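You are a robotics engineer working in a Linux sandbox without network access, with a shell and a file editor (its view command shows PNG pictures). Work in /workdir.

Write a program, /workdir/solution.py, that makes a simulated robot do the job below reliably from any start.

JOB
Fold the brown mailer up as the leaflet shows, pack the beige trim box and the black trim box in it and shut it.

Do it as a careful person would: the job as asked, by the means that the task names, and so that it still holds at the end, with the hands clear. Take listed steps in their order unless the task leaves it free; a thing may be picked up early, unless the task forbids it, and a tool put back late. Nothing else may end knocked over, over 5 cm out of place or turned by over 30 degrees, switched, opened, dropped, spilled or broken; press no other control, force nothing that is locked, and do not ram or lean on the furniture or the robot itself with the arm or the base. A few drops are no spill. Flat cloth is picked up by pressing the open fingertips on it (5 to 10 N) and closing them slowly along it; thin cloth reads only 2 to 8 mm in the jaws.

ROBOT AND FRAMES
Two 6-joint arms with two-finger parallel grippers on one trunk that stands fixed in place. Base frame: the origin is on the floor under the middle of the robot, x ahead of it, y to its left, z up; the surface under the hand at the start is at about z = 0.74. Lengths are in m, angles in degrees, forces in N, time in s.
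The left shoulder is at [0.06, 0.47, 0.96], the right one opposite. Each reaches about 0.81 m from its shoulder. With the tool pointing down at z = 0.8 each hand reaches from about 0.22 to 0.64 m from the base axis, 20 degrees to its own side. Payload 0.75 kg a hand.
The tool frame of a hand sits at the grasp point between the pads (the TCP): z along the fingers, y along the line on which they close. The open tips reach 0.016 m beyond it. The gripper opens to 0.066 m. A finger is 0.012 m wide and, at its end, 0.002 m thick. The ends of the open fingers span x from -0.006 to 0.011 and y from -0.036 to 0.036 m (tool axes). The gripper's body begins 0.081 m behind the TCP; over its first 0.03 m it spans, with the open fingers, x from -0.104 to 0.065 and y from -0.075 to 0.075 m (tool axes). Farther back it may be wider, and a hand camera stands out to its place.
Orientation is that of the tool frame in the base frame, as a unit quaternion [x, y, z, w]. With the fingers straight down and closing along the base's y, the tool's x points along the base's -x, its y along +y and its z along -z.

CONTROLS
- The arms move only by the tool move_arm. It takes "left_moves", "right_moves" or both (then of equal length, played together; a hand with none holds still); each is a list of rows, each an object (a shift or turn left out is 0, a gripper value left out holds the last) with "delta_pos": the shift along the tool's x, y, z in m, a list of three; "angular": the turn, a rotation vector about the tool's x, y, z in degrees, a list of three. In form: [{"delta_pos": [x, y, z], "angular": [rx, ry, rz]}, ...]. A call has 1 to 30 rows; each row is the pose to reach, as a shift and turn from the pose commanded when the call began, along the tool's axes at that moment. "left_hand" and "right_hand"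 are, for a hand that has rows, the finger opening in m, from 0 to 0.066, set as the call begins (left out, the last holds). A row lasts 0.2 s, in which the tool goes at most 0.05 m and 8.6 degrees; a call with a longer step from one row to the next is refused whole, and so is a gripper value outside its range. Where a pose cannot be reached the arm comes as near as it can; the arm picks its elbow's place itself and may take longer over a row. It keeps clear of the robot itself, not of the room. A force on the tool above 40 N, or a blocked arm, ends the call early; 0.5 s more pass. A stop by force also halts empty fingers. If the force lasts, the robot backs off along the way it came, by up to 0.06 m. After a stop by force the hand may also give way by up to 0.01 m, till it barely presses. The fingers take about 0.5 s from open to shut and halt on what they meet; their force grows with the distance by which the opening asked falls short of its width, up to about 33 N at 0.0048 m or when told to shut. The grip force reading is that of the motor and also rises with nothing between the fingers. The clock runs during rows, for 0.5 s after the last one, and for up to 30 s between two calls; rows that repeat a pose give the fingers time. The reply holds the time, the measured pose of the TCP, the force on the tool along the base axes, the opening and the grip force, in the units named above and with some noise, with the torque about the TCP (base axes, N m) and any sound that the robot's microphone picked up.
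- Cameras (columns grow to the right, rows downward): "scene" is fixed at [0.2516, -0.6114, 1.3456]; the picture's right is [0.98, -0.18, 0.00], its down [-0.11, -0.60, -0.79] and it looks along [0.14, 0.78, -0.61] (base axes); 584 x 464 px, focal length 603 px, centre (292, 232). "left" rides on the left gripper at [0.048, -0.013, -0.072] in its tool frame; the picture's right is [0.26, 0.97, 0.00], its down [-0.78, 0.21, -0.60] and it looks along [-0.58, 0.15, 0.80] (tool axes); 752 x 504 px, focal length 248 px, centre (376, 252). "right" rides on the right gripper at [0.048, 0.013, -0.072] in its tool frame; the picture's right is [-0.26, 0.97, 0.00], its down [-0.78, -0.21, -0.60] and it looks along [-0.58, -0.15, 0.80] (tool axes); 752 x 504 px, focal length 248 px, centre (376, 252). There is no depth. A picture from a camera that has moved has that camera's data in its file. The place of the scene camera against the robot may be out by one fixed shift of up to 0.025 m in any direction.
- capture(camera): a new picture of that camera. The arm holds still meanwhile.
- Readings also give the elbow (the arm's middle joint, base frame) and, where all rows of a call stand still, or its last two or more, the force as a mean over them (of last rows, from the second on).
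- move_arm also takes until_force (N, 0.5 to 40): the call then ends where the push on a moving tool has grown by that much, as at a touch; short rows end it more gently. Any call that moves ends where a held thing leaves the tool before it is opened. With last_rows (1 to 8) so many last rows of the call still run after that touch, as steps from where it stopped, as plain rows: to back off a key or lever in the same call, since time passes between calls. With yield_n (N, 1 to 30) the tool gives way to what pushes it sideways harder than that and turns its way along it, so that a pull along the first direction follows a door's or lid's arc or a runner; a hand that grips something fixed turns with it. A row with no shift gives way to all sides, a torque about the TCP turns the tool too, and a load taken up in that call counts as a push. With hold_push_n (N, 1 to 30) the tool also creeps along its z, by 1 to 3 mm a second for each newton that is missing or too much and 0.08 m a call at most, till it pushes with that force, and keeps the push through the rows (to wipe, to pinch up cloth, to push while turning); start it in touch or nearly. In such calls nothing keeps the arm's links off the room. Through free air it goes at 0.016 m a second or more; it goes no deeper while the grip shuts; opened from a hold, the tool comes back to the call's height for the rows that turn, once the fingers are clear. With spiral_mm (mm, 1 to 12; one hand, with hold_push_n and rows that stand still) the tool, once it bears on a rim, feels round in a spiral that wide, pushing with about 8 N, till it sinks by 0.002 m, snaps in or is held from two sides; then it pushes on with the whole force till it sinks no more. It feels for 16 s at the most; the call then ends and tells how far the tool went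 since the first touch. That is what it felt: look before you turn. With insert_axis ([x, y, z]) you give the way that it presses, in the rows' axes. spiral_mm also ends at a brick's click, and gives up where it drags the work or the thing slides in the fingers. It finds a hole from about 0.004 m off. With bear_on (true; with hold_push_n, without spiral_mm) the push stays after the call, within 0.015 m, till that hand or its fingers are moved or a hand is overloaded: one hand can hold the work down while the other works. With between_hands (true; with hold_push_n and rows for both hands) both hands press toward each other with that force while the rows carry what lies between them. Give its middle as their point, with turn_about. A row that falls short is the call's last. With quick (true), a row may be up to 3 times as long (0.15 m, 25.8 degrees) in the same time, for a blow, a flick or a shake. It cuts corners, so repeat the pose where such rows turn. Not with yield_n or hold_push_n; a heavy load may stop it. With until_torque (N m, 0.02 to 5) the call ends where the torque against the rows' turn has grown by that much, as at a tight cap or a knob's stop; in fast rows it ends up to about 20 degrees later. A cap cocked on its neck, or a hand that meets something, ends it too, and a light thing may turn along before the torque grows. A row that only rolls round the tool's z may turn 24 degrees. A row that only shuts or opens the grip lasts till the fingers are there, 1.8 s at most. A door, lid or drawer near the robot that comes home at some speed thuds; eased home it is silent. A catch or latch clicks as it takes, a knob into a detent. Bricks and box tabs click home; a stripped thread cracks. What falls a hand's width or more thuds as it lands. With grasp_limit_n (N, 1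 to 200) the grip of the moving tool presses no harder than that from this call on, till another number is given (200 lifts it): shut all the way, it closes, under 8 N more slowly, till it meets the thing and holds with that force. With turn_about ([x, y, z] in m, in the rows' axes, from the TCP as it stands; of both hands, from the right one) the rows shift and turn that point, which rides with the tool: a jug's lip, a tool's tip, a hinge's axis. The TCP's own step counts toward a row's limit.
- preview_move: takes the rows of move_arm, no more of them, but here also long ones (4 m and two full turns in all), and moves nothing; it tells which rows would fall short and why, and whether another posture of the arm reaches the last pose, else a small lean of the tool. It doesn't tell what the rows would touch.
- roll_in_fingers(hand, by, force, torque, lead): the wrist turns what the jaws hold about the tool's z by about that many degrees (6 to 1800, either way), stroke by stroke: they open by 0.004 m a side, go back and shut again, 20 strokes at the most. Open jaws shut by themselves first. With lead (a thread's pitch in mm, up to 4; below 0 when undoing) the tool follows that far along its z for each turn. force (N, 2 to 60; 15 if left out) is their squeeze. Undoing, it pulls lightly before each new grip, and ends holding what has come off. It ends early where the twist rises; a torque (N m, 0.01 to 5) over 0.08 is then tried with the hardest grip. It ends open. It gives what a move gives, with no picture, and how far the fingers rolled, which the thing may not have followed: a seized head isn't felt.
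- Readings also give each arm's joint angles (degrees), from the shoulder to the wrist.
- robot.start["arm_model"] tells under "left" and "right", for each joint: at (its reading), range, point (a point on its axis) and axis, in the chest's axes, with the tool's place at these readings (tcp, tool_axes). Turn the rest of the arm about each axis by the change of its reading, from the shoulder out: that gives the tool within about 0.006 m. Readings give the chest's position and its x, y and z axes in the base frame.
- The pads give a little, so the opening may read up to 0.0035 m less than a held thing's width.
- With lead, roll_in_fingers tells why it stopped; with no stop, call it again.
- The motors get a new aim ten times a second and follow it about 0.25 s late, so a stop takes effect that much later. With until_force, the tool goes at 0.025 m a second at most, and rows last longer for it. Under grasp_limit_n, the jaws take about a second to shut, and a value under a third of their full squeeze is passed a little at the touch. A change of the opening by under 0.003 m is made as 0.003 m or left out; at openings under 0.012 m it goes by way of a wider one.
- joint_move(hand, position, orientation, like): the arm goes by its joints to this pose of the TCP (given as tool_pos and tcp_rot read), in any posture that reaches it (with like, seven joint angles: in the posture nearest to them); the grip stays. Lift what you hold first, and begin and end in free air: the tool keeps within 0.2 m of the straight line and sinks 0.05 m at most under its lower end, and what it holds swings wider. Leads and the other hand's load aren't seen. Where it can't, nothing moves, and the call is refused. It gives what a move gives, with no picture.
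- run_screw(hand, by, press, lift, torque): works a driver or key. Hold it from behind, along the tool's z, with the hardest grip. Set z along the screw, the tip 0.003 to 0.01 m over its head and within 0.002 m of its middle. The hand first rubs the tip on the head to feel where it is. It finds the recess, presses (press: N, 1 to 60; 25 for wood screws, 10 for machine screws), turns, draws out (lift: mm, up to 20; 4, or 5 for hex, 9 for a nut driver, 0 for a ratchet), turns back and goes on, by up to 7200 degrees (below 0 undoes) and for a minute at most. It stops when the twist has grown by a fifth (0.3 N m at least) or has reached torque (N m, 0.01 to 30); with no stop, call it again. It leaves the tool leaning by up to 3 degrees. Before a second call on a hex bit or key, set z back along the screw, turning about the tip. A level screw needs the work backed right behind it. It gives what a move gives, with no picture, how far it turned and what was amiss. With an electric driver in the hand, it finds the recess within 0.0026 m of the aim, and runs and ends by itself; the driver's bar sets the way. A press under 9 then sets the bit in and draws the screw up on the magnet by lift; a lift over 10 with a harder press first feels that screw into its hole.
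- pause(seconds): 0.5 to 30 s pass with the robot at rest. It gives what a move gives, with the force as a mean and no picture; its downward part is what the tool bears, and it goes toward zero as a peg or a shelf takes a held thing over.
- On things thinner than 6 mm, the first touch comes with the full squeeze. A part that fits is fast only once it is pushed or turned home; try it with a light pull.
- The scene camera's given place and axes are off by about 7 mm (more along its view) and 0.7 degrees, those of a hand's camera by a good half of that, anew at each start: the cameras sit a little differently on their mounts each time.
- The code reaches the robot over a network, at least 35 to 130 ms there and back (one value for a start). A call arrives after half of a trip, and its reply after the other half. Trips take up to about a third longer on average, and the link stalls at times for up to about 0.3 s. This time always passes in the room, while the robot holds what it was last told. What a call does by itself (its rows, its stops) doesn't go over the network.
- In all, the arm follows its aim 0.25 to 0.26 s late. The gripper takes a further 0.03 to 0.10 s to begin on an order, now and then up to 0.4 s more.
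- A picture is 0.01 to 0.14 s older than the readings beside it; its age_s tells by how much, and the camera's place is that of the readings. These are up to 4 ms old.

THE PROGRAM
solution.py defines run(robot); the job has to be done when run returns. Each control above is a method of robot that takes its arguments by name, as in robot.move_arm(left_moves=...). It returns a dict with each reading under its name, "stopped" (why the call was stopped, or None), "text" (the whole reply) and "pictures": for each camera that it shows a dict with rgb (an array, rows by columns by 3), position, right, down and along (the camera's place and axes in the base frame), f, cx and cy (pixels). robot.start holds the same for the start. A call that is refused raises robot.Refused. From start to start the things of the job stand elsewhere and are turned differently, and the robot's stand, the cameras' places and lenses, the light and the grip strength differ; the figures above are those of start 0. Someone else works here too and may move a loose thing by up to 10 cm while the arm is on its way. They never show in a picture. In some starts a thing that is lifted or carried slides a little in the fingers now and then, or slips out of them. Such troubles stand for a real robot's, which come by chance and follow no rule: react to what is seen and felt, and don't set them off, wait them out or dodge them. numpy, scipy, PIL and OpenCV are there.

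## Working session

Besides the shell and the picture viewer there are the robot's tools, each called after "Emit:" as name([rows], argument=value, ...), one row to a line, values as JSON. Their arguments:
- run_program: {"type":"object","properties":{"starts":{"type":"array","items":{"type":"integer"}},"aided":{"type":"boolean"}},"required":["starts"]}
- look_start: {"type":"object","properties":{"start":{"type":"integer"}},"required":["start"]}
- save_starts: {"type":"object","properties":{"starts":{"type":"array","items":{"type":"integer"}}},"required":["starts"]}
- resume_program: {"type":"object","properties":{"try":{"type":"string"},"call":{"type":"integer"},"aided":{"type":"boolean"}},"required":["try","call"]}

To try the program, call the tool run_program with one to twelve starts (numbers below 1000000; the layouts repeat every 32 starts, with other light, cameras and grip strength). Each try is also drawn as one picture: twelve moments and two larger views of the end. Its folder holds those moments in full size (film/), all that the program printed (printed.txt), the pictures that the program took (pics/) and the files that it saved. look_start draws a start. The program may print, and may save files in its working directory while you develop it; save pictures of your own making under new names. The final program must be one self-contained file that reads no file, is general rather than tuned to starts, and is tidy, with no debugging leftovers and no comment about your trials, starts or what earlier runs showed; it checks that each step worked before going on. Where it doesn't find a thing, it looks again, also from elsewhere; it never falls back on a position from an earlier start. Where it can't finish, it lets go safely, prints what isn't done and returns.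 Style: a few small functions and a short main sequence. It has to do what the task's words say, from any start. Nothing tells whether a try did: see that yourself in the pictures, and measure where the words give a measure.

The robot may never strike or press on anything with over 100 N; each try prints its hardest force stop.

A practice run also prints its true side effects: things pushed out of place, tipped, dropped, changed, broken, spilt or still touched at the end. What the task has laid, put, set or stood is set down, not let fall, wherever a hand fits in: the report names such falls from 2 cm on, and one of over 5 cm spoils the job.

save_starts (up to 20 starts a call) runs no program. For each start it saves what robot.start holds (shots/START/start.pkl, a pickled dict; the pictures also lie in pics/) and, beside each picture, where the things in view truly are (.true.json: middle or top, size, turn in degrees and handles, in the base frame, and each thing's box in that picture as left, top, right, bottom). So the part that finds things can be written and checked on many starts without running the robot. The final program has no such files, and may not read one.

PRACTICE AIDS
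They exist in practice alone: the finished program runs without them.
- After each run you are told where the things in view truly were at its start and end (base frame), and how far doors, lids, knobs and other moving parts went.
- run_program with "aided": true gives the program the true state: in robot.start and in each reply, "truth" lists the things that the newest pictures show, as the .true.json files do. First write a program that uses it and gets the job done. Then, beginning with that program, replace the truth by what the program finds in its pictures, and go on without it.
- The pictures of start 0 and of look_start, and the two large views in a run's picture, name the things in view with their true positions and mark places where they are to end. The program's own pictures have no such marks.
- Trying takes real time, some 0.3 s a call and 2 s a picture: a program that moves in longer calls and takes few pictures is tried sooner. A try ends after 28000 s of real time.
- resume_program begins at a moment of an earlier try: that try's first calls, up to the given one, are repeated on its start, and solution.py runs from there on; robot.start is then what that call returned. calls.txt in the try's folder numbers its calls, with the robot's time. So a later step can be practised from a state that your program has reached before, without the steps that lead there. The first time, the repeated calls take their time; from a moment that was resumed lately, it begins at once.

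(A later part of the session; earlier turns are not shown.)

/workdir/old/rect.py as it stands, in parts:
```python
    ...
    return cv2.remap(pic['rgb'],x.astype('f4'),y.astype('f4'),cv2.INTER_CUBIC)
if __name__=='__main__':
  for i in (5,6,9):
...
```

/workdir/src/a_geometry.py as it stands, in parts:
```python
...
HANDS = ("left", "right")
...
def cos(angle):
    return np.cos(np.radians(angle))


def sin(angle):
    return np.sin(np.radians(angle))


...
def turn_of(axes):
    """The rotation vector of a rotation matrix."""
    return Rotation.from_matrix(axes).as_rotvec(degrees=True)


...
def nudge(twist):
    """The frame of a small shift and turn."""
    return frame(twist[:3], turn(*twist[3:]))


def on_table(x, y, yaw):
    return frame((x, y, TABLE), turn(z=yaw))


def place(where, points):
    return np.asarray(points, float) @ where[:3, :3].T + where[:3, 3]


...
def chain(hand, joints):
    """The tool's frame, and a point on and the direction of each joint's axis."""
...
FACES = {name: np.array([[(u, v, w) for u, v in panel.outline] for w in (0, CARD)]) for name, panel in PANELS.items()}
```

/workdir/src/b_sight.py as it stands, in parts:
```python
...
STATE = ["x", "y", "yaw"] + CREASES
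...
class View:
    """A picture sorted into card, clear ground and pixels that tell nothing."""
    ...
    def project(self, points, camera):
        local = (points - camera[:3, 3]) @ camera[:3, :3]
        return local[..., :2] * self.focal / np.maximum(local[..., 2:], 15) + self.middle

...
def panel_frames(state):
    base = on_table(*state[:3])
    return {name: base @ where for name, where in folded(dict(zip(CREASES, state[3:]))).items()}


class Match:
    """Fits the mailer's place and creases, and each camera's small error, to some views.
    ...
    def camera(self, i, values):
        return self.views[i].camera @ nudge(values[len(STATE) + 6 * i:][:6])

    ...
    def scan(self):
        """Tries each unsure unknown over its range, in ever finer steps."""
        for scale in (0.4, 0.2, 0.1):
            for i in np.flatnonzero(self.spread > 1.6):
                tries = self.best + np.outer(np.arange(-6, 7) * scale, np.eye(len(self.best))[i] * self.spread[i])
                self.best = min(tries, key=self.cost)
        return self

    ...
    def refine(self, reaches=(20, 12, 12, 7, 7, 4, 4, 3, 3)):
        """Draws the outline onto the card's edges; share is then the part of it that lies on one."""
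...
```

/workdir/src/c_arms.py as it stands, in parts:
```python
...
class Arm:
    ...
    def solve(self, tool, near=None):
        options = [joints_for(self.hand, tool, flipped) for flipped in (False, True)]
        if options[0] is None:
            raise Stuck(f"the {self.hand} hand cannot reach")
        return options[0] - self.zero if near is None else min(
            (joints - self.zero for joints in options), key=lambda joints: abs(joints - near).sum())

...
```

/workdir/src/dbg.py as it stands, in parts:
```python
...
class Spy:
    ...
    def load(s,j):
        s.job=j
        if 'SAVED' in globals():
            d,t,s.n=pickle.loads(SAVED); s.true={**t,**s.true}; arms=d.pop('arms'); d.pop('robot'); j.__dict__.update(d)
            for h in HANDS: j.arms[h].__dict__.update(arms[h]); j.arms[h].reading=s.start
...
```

Emit:
run_program(starts=[18,8,26], aided=true)

```text
start 18: the program ran to its end; ended at 170 s after 81 calls; force stops 0; side effects: none; picture: runs/081_start18/film.png
truly, at the start (base frame, m): brown mailer middle [0.35, 0.003, 0.741], turned -99.0 degrees; trim box middle [0.355, -0.294, 0.75], turned -82.0 degrees; brown mailer inside top [0.354, 0.003, 0.743], turned -99.0 degrees; trim box middle [0.471, -0.305, 0.75], turned 148.0 degrees; brown mailer front wall middle [0.265, 0.017, 0.741], turned to 0.0 degrees (shut 90.0, open 0.0); brown mailer back wall middle [0.434, -0.01, 0.741], turned to -0.0 degrees (shut 90.0, open 0.0); brown mailer left outer wall middle [0.368, 0.122, 0.741], turned to -0.0 degrees (shut 90.0, open 0.0); brown mailer right outer wall middle [0.331, -0.115, 0.741], turned to -0.0 degrees (shut 90.0, open 0.0); brown mailer left front ear middle [0.283, 0.124, 0.741],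 turned to -0.0 degrees (shut 90.0, open 0.0); brown mailer left back ear middle [0.449, 0.098, 0.741], turned to 0.0 degrees (shut 90.0, open 0.0); brown mailer right front ear middle [0.25, -0.091, 0.741], turned to -0.0 degrees (shut 90.0, open 0.0); brown mailer right back ear middle [0.416, -0.117, 0.741], turned to 0.0 degrees (shut 90.0, open 0.0); brown mailer left wall top middle [0.373, 0.156, 0.741], turned to 0.0 degrees (shut 90.0, open 0.0); brown mailer right wall top middle [0.326, -0.15, 0.741], turned to 0.0 degrees (shut 90.0, open 0.0); brown mailer lid middle [0.517, -0.023, 0.741], turned to -0.0 degrees (shut 90.0, open 0.0); brown mailer left inner wall middle [0.379, 0.19, 0.741], turned to 0.0 degrees (shut 90.0, open 0.0)
truly, at the end (base frame, m): brown mailer middle [0.35, 0.003, 0.741], turned -99.0 degrees; trim box middle [0.355, -0.294, 0.75], turned -82.0 degrees; brown mailer inside top [0.354, 0.003, 0.743], turned -99.0 degrees; trim box middle [0.471, -0.305, 0.75], turned 148.0 degrees; brown mailer right outer wall middle [0.331, -0.115, 0.741], turned to -0.0 degrees (shut 90.0, open 0.0); brown mailer right front ear middle [0.25, -0.091, 0.741], turned to -0.0 degrees (shut 90.0, open 0.0); brown mailer front wall middle [0.265, 0.017, 0.741], turned to 0.0 degrees (shut 90.0, open 0.0); brown mailer right wall top middle [0.326, -0.15, 0.741], turned to 0.0 degrees (shut 90.0, open 0.0); brown mailer right back ear middle [0.416, -0.117, 0.741], turned to 0.0 degrees (shut 90.0, open 0.0); brown mailer back wall middle [0.434, -0.01, 0.741], turned to -0.0 degrees (shut 90.0, open 0.0); brown mailer right inner wall middle [0.32, -0.183, 0.741], turned to 0.0 degrees (shut 90.0, open 0.0); brown mailer left front ear middle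 [0.283, 0.124, 0.741], turned to -0.0 degrees (shut 90.0, open 0.0); brown mailer left outer wall middle [0.368, 0.122, 0.741], turned to -0.0 degrees (shut 90.0, open 0.0); brown mailer right lid wing middle [0.502, -0.122, 0.741], turned to 0.0 degrees (shut 90.0, open 0.0); brown mailer left back ear middle [0.449, 0.098, 0.741], turned to 0.0 degrees (shut 90.0, open 0.0); brown mailer lid middle [0.517, -0.023, 0.741], turned to -0.0 degrees (shut 90.0, open 0.0)
truly, parts that move: brown mailer front wall turns from 90 (shut) to 0 (open) degrees: 0 at the start, 0 to 0 on the way, 0 at the end; brown mailer back wall turns from 90 (shut) to 0 (open) degrees: -0 at the start, -0 to -0 on the way, -0 at the end; brown mailer left outer wall turns from 90 (shut) to 0 (open) degrees: -0 at the start, -0 to -0 on the way, -0 at the end; brown mailer right outer wall turns from 90 (shut) to 0 (open) degrees: -0 at the start, -0 to -0 on the way, -0 at the end; brown mailer left front ear turns from 90 (shut) to 0 (open) degrees: -0 at the start, -0 to -0 on the way, -0 at the end; brown mailer left back ear turns from 90 (shut) to 0 (open) degrees: 0 at the start, 0 to 0 on the way, 0 at the end; brown mailer right front ear turns from 90 (shut) to 0 (open) degrees: -0 at the start, -0 to -0 on the way, -0 at the end; brown mailer right back ear turns from 90 (shut) to 0 (open) degrees: 0 at the start, 0 to 0 on the way, 0 at the end

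start 8: the program ran to its end; ended at 152 s after 77 calls; force stops 0; side effects: none; picture: runs/081_start8/film.png
truly, at the start (base frame, m): brown mailer middle [0.422, 0.2, 0.741], turned -85.0 degrees; trim box middle [0.629, -0.15, 0.75], turned -124.0 degrees; brown mailer inside top [0.426, 0.2, 0.743], turned -85.0 degrees; trim box middle [0.507, -0.065, 0.75], turned 72.0 degrees; brown mailer left outer wall middle [0.412, 0.32, 0.741], turned to -0.0 degrees (shut 90.0, open 0.0); brown mailer left wall top middle [0.41, 0.354, 0.741], turned to 0.0 degrees (shut 90.0, open 0.0); brown mailer left back ear middle [0.497, 0.315, 0.741], turned to 0.0 degrees (shut 90.0, open 0.0); brown mailer left inner wall middle [0.407, 0.388, 0.741], turned to 0.0 degrees (shut 90.0, open 0.0); brown mailer left front ear middle [0.329, 0.302, 0.741], turned to -0.0 degrees (shut 90.0, open 0.0); brown mailer back wall middle [0.507, 0.207, 0.741], turned to -0.0 degrees (shut 90.0, open 0.0); brown mailer front wall middle [0.337, 0.193, 0.741], turned to 0.0 degrees (shut 90.0, open 0.0); brown mailer left lid wing middle [0.583, 0.314, 0.741], turned to 0.0 degrees (shut 90.0, open 0.0); brown mailer lid middle [0.591, 0.214, 0.741], turned to -0.0 degrees (shut 90.0, open 0.0); brown mailer right back ear middle [0.515, 0.098, 0.741], turned to 0.0 degrees (shut 90.0, open 0.0); brown mailer right outer wall middle [0.432, 0.08, 0.741], turned to -0.0 degrees (shut 90.0, open 0.0); medium strap bundle middle [0.69, -0.54, 0.978], turned -2.0 degrees
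truly, at the end (base frame, m): brown mailer middle [0.422, 0.2, 0.741], turned -85.0 degrees; trim box middle [0.629, -0.15, 0.75], turned -124.0 degrees; brown mailer inside top [0.426, 0.2, 0.743], turned -85.0 degrees; trim box middle [0.507, -0.065, 0.75], turned 72.0 degrees; brown mailer right front ear middle [0.347, 0.085, 0.741], turned to -0.0 degrees (shut 90.0, open 0.0); brown mailer right outer wall middle [0.432, 0.08, 0.741], turned to -0.0 degrees (shut 90.0, open 0.0); brown mailer right wall top middle [0.435, 0.046, 0.741], turned to 0.0 degrees (shut 90.0, open 0.0); brown mailer right inner wall middle [0.437, 0.012, 0.741], turned to 0.0 degrees (shut 90.0, open 0.0); brown mailer front wall middle [0.337, 0.193, 0.741], turned to 0.0 degrees (shut 90.0, open 0.0); brown mailer right back ear middle [0.515, 0.098, 0.741], turned to 0.0 degrees (shut 90.0, open 0.0); brown mailer back wall middle [0.507, 0.207, 0.741], turned to -0.0 degrees (shut 90.0, open 0.0); brown mailer left inner wall middle [0.407, 0.388, 0.741], turned to 0.0 degrees (shut 90.0, open 0.0); brown mailer left wall top middle [0.41, 0.354, 0.741], turned to 0.0 degrees (shut 90.0, open 0.0); brown mailer left outer wall middle [0.412, 0.32, 0.741], turned to -0.0 degrees (shut 90.0, open 0.0); brown mailer right lid wing middle [0.599, 0.114, 0.741], turned to 0.0 degrees (shut 90.0, open 0.0); leather swatch middle [0.401, 0.59, 0.758], turned -90.0 degrees
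truly, parts that move: brown mailer left outer wall turns from 90 (shut) to 0 (open) degrees: -0 at the start, -0 to -0 on the way, -0 at the end; brown mailer left wall top turns from 90 (shut) to 0 (open) degrees: 0 at the start, 0 to 0 on the way, 0 at the end; brown mailer left back ear turns from 90 (shut) to 0 (open) degrees: 0 at the start, 0 to 0 on the way, 0 at the end; brown mailer left inner wall turns from 90 (shut) to 0 (open) degrees: 0 at the start, 0 to 0 on the way, 0 at the end; brown mailer left front ear turns from 90 (shut) to 0 (open) degrees: -0 at the start, -0 to -0 on the way, -0 at the end; brown mailer back wall turns from 90 (shut) to 0 (open) degrees: -0 at the start, -0 to -0 on the way, -0 at the end; brown mailer front wall turns from 90 (shut) to 0 (open) degrees: 0 at the start, 0 to 0 on the way, 0 at the end; brown mailer left lid wing turns from 90 (shut) to 0 (open) degrees: 0 at the start, 0 to 0 on the way, 0 at the end

start 26: the program ran to its end; ended at 158 s after 78 calls; force stops 0; side effects: none; picture: runs/081_start26/film.png
truly, at the start (base frame, m): brown mailer middle [0.293, 0.254, 0.741], turned -103.0 degrees; trim box middle [0.306, -0.128, 0.75], turned -74.0 degrees; brown mailer inside top [0.297, 0.253, 0.743], turned -103.0 degrees; trim box middle [0.42, -0.083, 0.75], turned -80.0 degrees; brown mailer right inner wall middle [0.25, 0.07, 0.741], turned to 0.0 degrees (shut 90.0, open 0.0); brown mailer right back ear middle [0.35, 0.129, 0.741], turned to 0.0 degrees (shut 90.0, open 0.0); brown mailer right wall top middle [0.257, 0.103, 0.741], turned to 0.0 degrees (shut 90.0, open 0.0); brown mailer right lid wing middle [0.435, 0.117, 0.741], turned to 0.0 degrees (shut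 90.0, open 0.0); brown mailer right outer wall middle [0.265, 0.137, 0.741], turned to -0.0 degrees (shut 90.0, open 0.0); brown mailer back wall middle [0.376, 0.234, 0.741], turned to -0.0 degrees (shut 90.0, open 0.0); brown mailer right front ear middle [0.186, 0.168, 0.741], turned to -0.0 degrees (shut 90.0, open 0.0); brown mailer lid middle [0.458, 0.215, 0.741], turned to -0.0 degrees (shut 90.0, open 0.0); brown mailer left back ear middle [0.4, 0.34, 0.741], turned to 0.0 degrees (shut 90.0, open 0.0); brown mailer left wall top middle [0.329, 0.405, 0.741], turned to 0.0 degrees (shut 90.0, open 0.0); brown mailer left inner wall middle [0.337, 0.438, 0.741], turned to 0.0 degrees (shut 90.0, open 0.0); brown mailer left outer wall middle [0.321, 0.371, 0.741], turned to -0.0 degrees (shut 90.0, open 0.0)
truly, at the end (base frame, m): brown mailer middle [0.293, 0.254, 0.741], turned -103.0 degrees; trim box middle [0.306, -0.128, 0.75], turned -74.0 degrees; brown mailer inside top [0.297, 0.253, 0.743], turned -103.0 degrees; trim box middle [0.42, -0.083, 0.75], turned -80.0 degrees; brown mailer right outer wall middle [0.265, 0.137, 0.741], turned to -0.0 degrees (shut 90.0, open 0.0); brown mailer right wall top middle [0.257, 0.103, 0.741], turned to 0.0 degrees (shut 90.0, open 0.0); brown mailer right inner wall middle [0.25, 0.07, 0.741], turned to 0.0 degrees (shut 90.0, open 0.0); brown mailer right front ear middle [0.186, 0.168, 0.741], turned to -0.0 degrees (shut 90.0, open 0.0); brown mailer right back ear middle [0.35, 0.129, 0.741], turned to 0.0 degrees (shut 90.0, open 0.0); brown mailer front wall middle [0.21, 0.274, 0.741], turned to 0.0 degrees (shut 90.0, open 0.0); brown mailer back wall middle [0.376, 0.234, 0.741], turned to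 -0.0 degrees (shut 90.0, open 0.0); leather swatch middle [0.301, 0.64, 0.758], turned -90.0 degrees; leather swatch middle [0.223, 0.64, 0.758], turned -90.0 degrees; brown mailer right lid wing middle [0.435, 0.117, 0.741], turned to 0.0 degrees (shut 90.0, open 0.0); brown mailer left inner wall middle [0.337, 0.438, 0.741], turned to 0.0 degrees (shut 90.0, open 0.0); swatch rest middle [0.34, 0.64, 0.748], turned -90.0 degrees
truly, parts that move: brown mailer right inner wall turns from 90 (shut) to 0 (open) degrees: 0 at the start, 0 to 0 on the way, 0 at the end; brown mailer right back ear turns from 90 (shut) to 0 (open) degrees: 0 at the start, 0 to 0 on the way, 0 at the end; brown mailer right wall top turns from 90 (shut) to 0 (open) degrees: 0 at the start, 0 to 0 on the way, 0 at the end; brown mailer right lid wing turns from 90 (shut) to 0 (open) degrees: 0 at the start, 0 to 0 on the way, 0 at the end; brown mailer right outer wall turns from 90 (shut) to 0 (open) degrees: -0 at the start, -0 to -0 on the way, -0 at the end; brown mailer back wall turns from 90 (shut) to 0 (open) degrees: -0 at the start, -0 to -0 on the way, -0 at the end; brown mailer right front ear turns from 90 (shut) to 0 (open) degrees: -0 at the start, -0 to -0 on the way, -0 at the end; brown mailer lid turns from 90 (shut) to 0 (open) degrees: -0 at the start, -0 to -0 on the way, -0 at the end
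```

```bash
cd /workdir; for d in $(ls -d runs/* | tail -3); do echo $d; tail -3 $d/printed.txt; done; cut -c1-150 $(ls -d runs/* | tail -1)/out.txt | head -50
```

```text
runs/081_start18
runs/081_start26
runs/081_start8
435.2021820996732 175.45686429287923 -83.23090727756245
#1  r (380 -219 253) e(5 2 -7) F(6 -3 -3) x=422 y=200 yaw=-85
#2 travel r (264 -69 189) e(4 1 -11) F(7 -7 -1) 
#3 travel l (-2 41 186) e(-2 1 -4) F(-8 -11 -2) 
#6 travel l (-2 -49 152) e(-2 2 -2) F(7 6 -1) 
#9 travel l (-72 91 148) e(-0 -1 -3) F(-2 -13 -1) 
#12 travel l (-152 1 108) e(4 1 -1) F(-0 8 -3) 
#15 travel l (-155 59 108) e(0 -1 -1) F(-0 -9 3) 
#18 travel l (-61 40 155) e(-3 -0 -5) F(-1 -1 -4) 
#21 travel l (-31 -21 160) e(-1 3 -2) F(5 7 -0) 
#24 travel l (-89 -46 137) e(8 -1 -0) F(2 8 -3) 
#25 travel l (-95 -43 138) e(3 1 1) F(2 5 -2) 
#28 travel l (-88 29 107) e(2 -1 -0) F(-0 -9 2) 
#31 travel l (-3 31 128) e(-3 1 -2) F(-8 -9 -1) 
#34 travel l (-171 71 101) e(2 1 1) F(0 3 2) 
#37 travel l (-38 -29 125) e(-2 1 -0) F(3 6 -2) 
#40 travel l (-257 -72 199) e(3 -2 -1) F(-1 -1 -5) 
#41 travel r (206 -57 176) e(6 3 -14) F(13 -9 -3) 
#44 travel r (119 -108 139) e(7 -0 -15) F(4 -1 1) 
#47 travel r (213 25 138) e(5 1 -12) F(4 -5 -0) 
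#50 travel r (164 1 90) e(8 1 -19) F(-6 9 -5) 
#53 travel r (161 58 94) e(5 -2 -15) F(6 -10 2) 
#56 travel r (160 -8 137) e(6 0 -22) F(0 -1 -4) 
#59 travel r (124 -65 140) e(7 2 -22) F(-6 3 -2) 
#62 travel r (105 -63 116) e(7 -19 -21) F(-8 5 -2) 
#63 travel r (104 -45 114) e(6 -1 -23) F(-12 7 -2) 
#66 travel r (104 24 89) e(6 -2 -18) F(11 -12 2) 
#69 travel r (192 -60 112) e(8 2 -18) F(-9 6 -2) 
#72 travel r (180 70 84) e(7 -0 -16) F(-1 4 1) 
#75 travel r (94 -54 101) e(10 1 -25) F(0 -0 -5) 
```

```bash
cd /workdir; cat > lib.py <<'E'
import glob,os,pickle,time,sys
exec(''.join(open(f).read() for f in sorted(glob.glob('/workdir/src/[a-e]_*.py'))))
np.set_printoptions(suppress=True,precision=2,linewidth=220)
def pics(run):
    L=pickle.load(open(glob.glob(f'/workdir/runs/{run}*/pics.pkl')[0],'rb'))
    for e in L: e['pic']['rgb']=cv2.imdecode(e['jpg'],1)
    return L
def draw(M,i,rgb,sc=1.0):
    im=cv2.resize(rgb,None,fx=sc,fy=sc); v=M.views[i]; cam=M.camera(i,M.best)
    for n,w in panel_frames(M.best).items():
        cv2.polylines(im,[((v.project(place(w,FACES[n].mean(0)),cam)+.5)*sc*8-4).astype('i4')],True,(255,0,255),1,cv2.LINE_AA,3)
    return np.ascontiguousarray(im[::-1,::-1])
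def mont(ims,cols,fn='pics/m.png'):
    ims=ims+[ims[0]*0]*(-len(ims)%cols); cv2.imwrite('/workdir/'+fn,np.vstack([np.hstack(ims[i:i+cols]) for i in range(0,len(ims),cols)])[...,::-1])
E
cat > t1.py <<'E'
from lib import *
for run in sys.argv[1:]:
    L=pics(run); T=L[0]['true']; g=dict.fromkeys(STATE,0.); g.update(x=T['x'],y=T['y'],yaw=T['yaw']); W=on_table(T['x'],T['y'],T['yaw']); S=[]
    for e in L:
        v=View(e['pic'],e['camera']); M=Match([v],g,{},[20]*3+[4]*3).scan().refine((30,20,12,12,7,7,4,4,3,3,2,2))
        C=np.linalg.inv(M.weight)[-6:,-6:]
        if M.share>.85 and M.count>100: S.append((e['h'],e['q'],e['mount'],np.linalg.inv(W)@M.camera(0,M.best),C))
        else: print('bad',e['n'],M.share,M.count)
    def res(x,S,raw=False,flex=False):
        r=[]
        for h,q,mount,seen,C in S:
            k=12*HANDS.index(h); d=np.linalg.inv(seen)@np.linalg.inv(on_table(*x[24:27]))@chain(h,q+x[k:k+6])[0]@mount@nudge(x[k+6:k+12]); t=np.r_[d[:3,3],turn_of(d[:3,:3])]
            r+=list(t if raw else np.linalg.solve(np.linalg.cholesky(C+np.diag([.4]*3+[.08]*3)**2),t))
        return np.array(r) if raw else np.r_[r,x[:24]/np.tile([3]*6+[3]*3+[.3]*3,2)]
    s=least_squares(res,np.r_[np.zeros(24),T['x'],T['y'],T['yaw']],args=(S,),loss='soft_l1'); x=s.x
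    print(run,'pose',x[24:],(T['x'],T['y'],T['yaw'])); print(x[:12]); print(x[12:24]); r=res(x,S,True).reshape(-1,6); w=s.fun[:-24].reshape(-1,6)
    print('rms',np.sqrt((r**2).mean(0)),'white',np.sqrt((w**2).mean()),'sd',np.sqrt(np.mean([np.diag(k[4]) for k in S],0)))
    def tiperr(x2):
        o=[]
        for h,q,*_ in S:
            k=12*HANDS.index(h); f=lambda x:place(np.linalg.inv(on_table(*x[24:27]))@chain(h,q+x[k:k+6])[0],(0,0,150)); o.append(f(x2)-f(x))
        return np.array(o)
    for sub in (S[::2],S[1::2]):
        x2=least_squares(res,x,args=(sub,),loss='soft_l1').x; t=tiperr(x2); print('  half',np.abs(t).max(0))
    if len(sys.argv)==2: print(r)
E
python3 t1.py 081_start18; python3 t1.py 081_start8 081_start26
```

```text
bad 33 0.8333333333333334 210
081_start18 pose [ 349.26    0.34 -100.17] (350.0, 3.0, -99.0)
[ 2.08  0.54 -0.45 -3.2  -1.74  0.27  1.09 -0.73 -4.99  0.13  0.19  0.11]
[-2.5   0.09 -0.53  4.2   3.66 -0.11 -2.54 -3.52  3.7  -0.11  0.05  0.06]
rms [1.37 1.05 0.79 0.23 0.17 0.09] white 1.3163727131904355 sd [0.85 0.64 0.34 0.12 0.13 0.07]
  half [0.89 0.94 1.51]
  half [1.06 0.67 1.94]
[[-0.84  2.12 -0.41  0.37  0.06  0.05]
 [-2.2   1.75  0.13  0.04  0.13  0.21]
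 [ 2.48  2.16  1.25  0.37 -0.26 -0.14]
 [ 0.08 -0.03 -0.02  0.16  0.03 -0.08]
 [-1.34 -0.91  0.18 -0.16  0.17  0.04]
 [-0.02 -0.4  -0.11 -0.12  0.07 -0.06]
 [ 3.05  1.02  0.29  0.19 -0.47  0.03]
 [-0.71  1.71 -0.29  0.3   0.08  0.06]
 [ 1.25 -0.3   0.31 -0.09 -0.11 -0.11]
 [ 0.16  0.06 -0.16  0.11 -0.03 -0.11]
 [-0.55  1.11  0.71  0.16  0.09  0.12]
 [ 0.78  0.4  -0.59  0.06 -0.09  0.07]
 [-0.4  -1.26 -1.72 -0.23  0.21 -0.03]
 [-0.56  0.51 -0.49  0.08  0.07  0.14]
 [ 0.81  0.25 -0.23 -0.17 -0.05 -0.05]
 [-2.57  0.93  2.24  0.22  0.19  0.08]
 [ 0.52  0.96  1.39  0.25 -0.06  0.13]
 [-1.54  1.07  0.04  0.3   0.22  0.08]
 [-1.51  0.28  0.14 -0.45  0.08 -0.11]
 [-0.92 -0.27 -0.27 -0.05 -0.04 -0.01]
 [ 1.67 -1.13  0.11 -0.05 -0.33  0.03]
 [ 1.06 -0.02  0.73 -0.27 -0.02 -0.01]
 [ 0.3   0.46  0.85  0.34 -0.06 -0.12]]
bad 43 0.975609756097561 80
081_start8 pose [418.88 200.25 -85.2 ] (422.0, 200.0, -85.0)
[ 1.02  0.36 -0.67 -3.    1.9  -0.56  0.09 -4.22 -1.38  0.33  0.12  0.09]
[-0.39  0.23 -0.35  1.55  0.86  5.91 -0.49  1.04  3.57 -0.24  0.05  0.08]
rms [0.99 0.95 0.57 0.15 0.19 0.09] white 1.1205494903756863 sd [0.72 0.53 0.36 0.1  0.12 0.07]
  half [0.77 0.39 0.87]
  half [0.95 0.56 1.26]
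081_start26 pose [ 300.    251.61 -103.48] (293.0, 254.0, -103.0)
[-0.81 -0.11 -0.01  2.86 -1.9  -4.29 -1.02 -2.23  2.54 -0.51  0.06  0.09]
[-0.67  0.24  0.12  0.64 -1.11 -1.48 -1.05 -0.66 13.83 -0.08  0.02  0.  ]
rms [1.07 1.5  0.55 0.25 0.17 0.13] white 1.2182711089271994 sd [0.81 0.64 0.48 0.12 0.13 0.08]
  half [0.46 0.24 0.28]
  half [0.66 0.52 0.48]
```

```bash
cd /workdir; cat > t2.py <<'E'
from lib import *
ims=[]
for run in ('081_start18','081_start8','081_start26'):
    L=pics(run)
    for e in (L[0],L[13]):
        v=View(e['pic'],e['mount']); 
        for sg in (-1,1):
            P=np.array([[x,sg*y,16] for x,y in((-3.5,33),(8.5,33),(8.5,35),(-3.5,35))]); px=v.project(P,e['mount']); c=px.mean(0).round().astype(int)
            im=cv2.resize(e['pic']['rgb'][c[1]-45:c[1]+45,c[0]-45:c[0]+45],None,fx=4,fy=4,interpolation=cv2.INTER_CUBIC); im=(255*(im/255)**.6).astype('u1')
            cv2.polylines(im,[((px-c+45.5)*4).astype('i4')],True,(255,0,0),1); ims.append(im)
mont(ims,4)
E
python3 t2.py
```

```text
(no output)
```

View /workdir/pics/m.png

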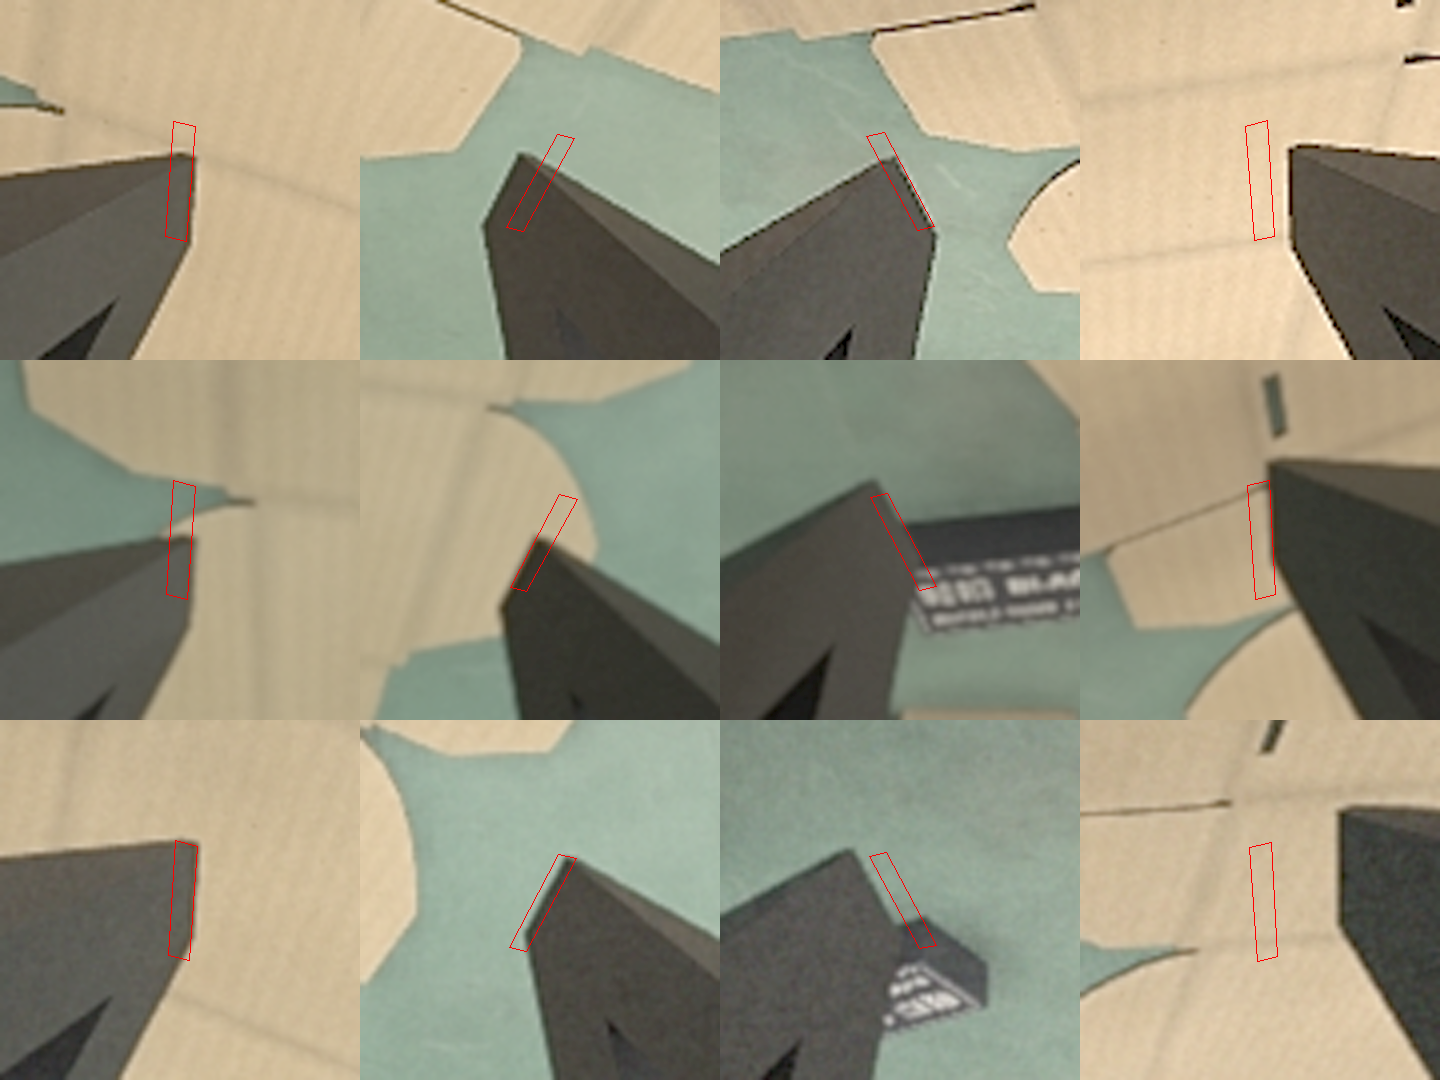

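```bash
cd /workdir; cat > t1.py <<'E'
from lib import *
def grav(h,q):
    T,pts,ax=chain(h,q); R=T[:3,:3]; sh,el,wr=pts[0],pts[2],pts[3]
    ms=[(0.8,(sh+el)/2+(el-sh)*.2,1),(0.32,el+(wr-el)*.35,2),(0.42,el+(wr-el)*.85,3),(0.115,wr+R[:,2]*45,4),(0.6,wr+R@[-15,0,100],5)]
    tau=np.zeros(6)
    for m,c,j in ms: tau[:j+1]+=(ax[:j+1]*np.cross((c-pts[:j+1])/1000,[0,0,-9.81*m])).sum(1)
    return tau
def measure(run,fs=1):
    L=pics(run); SV=pickle.load(open(glob.glob(f'runs/{run}*/servo.pkl')[0],'rb')); T=L[0]['true']; g=dict.fromkeys(STATE,0.); g.update(x=T['x'],y=T['y'],yaw=T['yaw']); W=on_table(T['x'],T['y'],T['yaw']); S=[]
    for e in L:
        v=View(e['pic'],e['camera']); v.focal*=fs; M=Match([v],g,{},[20]*3+[4]*3).scan().refine((30,20,12,12,7,7,4,4,3,3,2,2))
        C=np.linalg.inv(M.weight)[-6:,-6:]; sv=[k for k in SV if k['n']<e['n'] and k['h']==e['h']][-1]
        if M.share>.8 and M.count>70: S.append((e['h'],e['q'],e['mount'],np.linalg.inv(W)@M.camera(0,M.best),C,grav(e['h'],e['q']),sv['dir']))
    return T,S
def res(x,S,sg,raw=False):
    r=[]
    for h,q,mount,seen,C,G,dr in S:
        p=x[3:].reshape(2,-1)[HANDS.index(h)]
        d=np.linalg.inv(seen)@np.linalg.inv(on_table(*x[:3]))@chain(h,q+p[:6]+p[12:18]*G+p[18:24]*np.tanh(G/.05)+p[24:30]*dr+p[30:36]*sin(q)+p[36:42]*cos(q))[0]@mount@nudge(p[6:12]); t=np.r_[d[:3,3],turn_of(d[:3,:3])]
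        r+=list(t if raw else np.linalg.solve(np.linalg.cholesky(C+np.diag([.2]*3+[.04]*3)**2),t))
    return np.array(r) if raw else np.r_[r,x[3:]/np.tile(sg,2)]
if __name__=='__main__':
  for run in sys.argv[1:]:
    T,S=measure(run); base=[3]*6+[4]*3+[.3]*3; Z=[1e-3]*6
    for name,sg in dict(offs=base+Z*5,flex=base+[2]*6+Z*4,play=base+Z+[.5]*6+Z*3,dirn=base+Z*2+[.5]*6+Z*2,ecc=base+Z*3+[1]*12).items():
        s=least_squares(res,np.r_[T['x'],T['y'],T['yaw'],np.zeros(84)],args=(S,np.array(sg)),x_scale=np.r_[1,1,1,sg,sg]); x=s.x; w=s.fun[:-84]; p=x[3:].reshape(2,-1)
        print(run,name,'white %.2f'%np.sqrt((w**2).mean()),'pose err',x[:3]-[T['x'],T['y'],T['yaw']],*[p[k][np.array(sg)>.01][12:] for k in (0,1)])
    for fs in (.99,1.01):
        T,S=measure(run,fs); sg=base+Z*5
        s=least_squares(res,np.r_[T['x'],T['y'],T['yaw'],np.zeros(84)],args=(S,np.array(sg)),x_scale=np.r_[1,1,1,sg,sg]); print('   f',fs,np.sqrt((s.fun[:-84]**2).mean()))
E
python3 t1.py 081_start18 081_start8 081_start26
```

```text
081_start18 offs white 1.81 pose err [-0.62 -2.97 -1.1 ] [] []
081_start18 flex white 1.57 pose err [-0.81 -1.59 -1.  ] [ 0.    0.01  0.08  0.48  0.21 -0.37] [-0.    0.04 -0.35  0.09 -0.   -0.21]
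081_start18 play white 1.76 pose err [-0.75 -2.73 -1.07] [-0.    0.01 -0.01  0.03  0.04 -0.08] [ 0.    0.   -0.02 -0.01 -0.08 -0.05]
081_start18 dirn white 1.68 pose err [-0.14 -2.24 -1.05] [ 0.04 -0.03  0.01 -0.    0.03  0.05] [-0.1   0.01  0.03 -0.03  0.03 -0.1 ]
081_start18 ecc white 1.51 pose err [-0.28 -1.61 -1.03] [-0.   -0.78 -0.42 -0.23 -0.02  0.03  0.68  0.07  0.65 -0.39  0.49 -0.06] [ 0.28  1.16 -0.08 -0.01  0.14 -0.09  0.29  1.28 -0.3   0.12 -0.12 -0.16]
   f 0.99 1.8810290565934287
   f 1.01 1.9624851566281247
081_start8 offs white 1.56 pose err [-3.2   0.4  -0.22] [] []
081_start8 flex white 1.23 pose err [-3.36  1.11 -0.16] [-0.   -0.03  0.11  0.55  0.48 -0.02] [-0.   -0.05 -0.21 -0.08  0.1   1.36]
081_start8 play white 1.40 pose err [-3.54  0.87 -0.18] [ 0.    0.01 -0.02  0.09  0.12 -0.11] [-0.    0.01 -0.01 -0.02 -0.03  0.06]
081_start8 dirn white 1.44 pose err [-2.86  0.14 -0.21] [ 0.01 -0.02  0.   -0.01 -0.07 -0.01] [-0.01  0.01  0.05  0.02  0.03 -0.01]
081_start8 ecc white 1.19 pose err [-4.08  1.54 -0.13] [ 0.41 -0.21 -0.24 -0.37 -0.52  0.02  0.36  0.12  0.31 -0.15  0.26  0.01] [-0.44 -0.16  0.56  0.1  -0.24  0.04 -0.07  0.3   0.3  -0.08 -0.22 -0.02]
   f 0.99 1.7161902249414005
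   f 1.01 1.746333598080011
081_start26 offs white 1.61 pose err [ 6.7  -2.1  -0.47] [] []
081_start26 flex white 1.51 pose err [ 7.25 -2.61 -0.48] [-0.    0.01 -0.09 -0.43 -0.11  0.66] [ 0.    0.08 -0.25 -0.1   0.23 -0.02]
081_start26 play white 1.57 pose err [ 7.1  -2.44 -0.48] [-0.   -0.   -0.   -0.07 -0.04  0.14] [-0.    0.01  0.   -0.02  0.03  0.01]
081_start26 dirn white 1.47 pose err [ 7.32 -2.48 -0.47] [ 0.01  0.04  0.01  0.07  0.03 -0.07] [-0.    0.03  0.04  0.02  0.04  0.  ]
081_start26 ecc white 1.43 pose err [ 7.22 -2.61 -0.47] [ 0.15  0.44  0.7   0.3  -0.28  0.12 -0.12 -0.79 -0.88  0.29 -0.34 -0.01] [ 0.19  0.34  1.13  0.1   0.23  0.04  0.06  0.08  0.55  0.1   0.2  -0.03]
   f 0.99 1.7390766710817172
   f 1.01 1.7708541400464317
```

```bash
cd /workdir; ls; ls src dev old | head -100; wc -l src/*.py dev/*.py; cat mk.sh
```

```text
__pycache__
cal006.pkl
dev
lib.py
mk.sh
mont.py
o.sh
old
pics
rs.sh
runs
shots
solution.py
src
start0
t1.py
t2.py
dev:
_state.py
base.py
clear.py
e1.py
e10.py
e11.py
e12.py
e13.py
e14.py
e2.py
e3.py
e4.py
e5.py
e6.py
e7.py
e8.py
e9.py
kin0.py
model.py
prim.py
r.py
seq.py
trk0.py

old:
ev.py
geo.py
lay.py
plan.py
rect.py
t1.py
t10.py
t11.py
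t12.py
t13.py
t14.py
t15.py
t2.py
t3.py
t4.py
t5.py
t6.py
t7.py
t8.py
t9.py

src:
a_geometry.py
b_sight.py
c_arms.py
dbg.py
x_cal.py
  173 src/a_geometry.py
  179 src/b_sight.py
  164 src/c_arms.py
   65 src/dbg.py
   21 src/x_cal.py
    1 dev/_state.py
  111 dev/base.py
   48 dev/clear.py
   24 dev/e1.py
   19 dev/e10.py
   10 dev/e11.py
    9 dev/e12.py
   16 dev/e13.py
   15 dev/e14.py
   30 dev/e2.py
   17 dev/e3.py
   30 dev/e4.py
   20 dev/e5.py
   11 dev/e6.py
   17 dev/e7.py
   30 dev/e8.py
   11 dev/e9.py
   20 dev/kin0.py
   23 dev/model.py
   38 dev/prim.py
    4 dev/r.py
  238 dev/seq.py
   59 dev/trk0.py
 1403 total
#!/bin/bash
cd /workdir/src; cat a_geometry.py b_sight.py c_arms.py $(ls d_*.py e_*.py 2>/dev/null) dbg.py "$@" > ../solution.py; python3 -m py_compile ../solution.py
```

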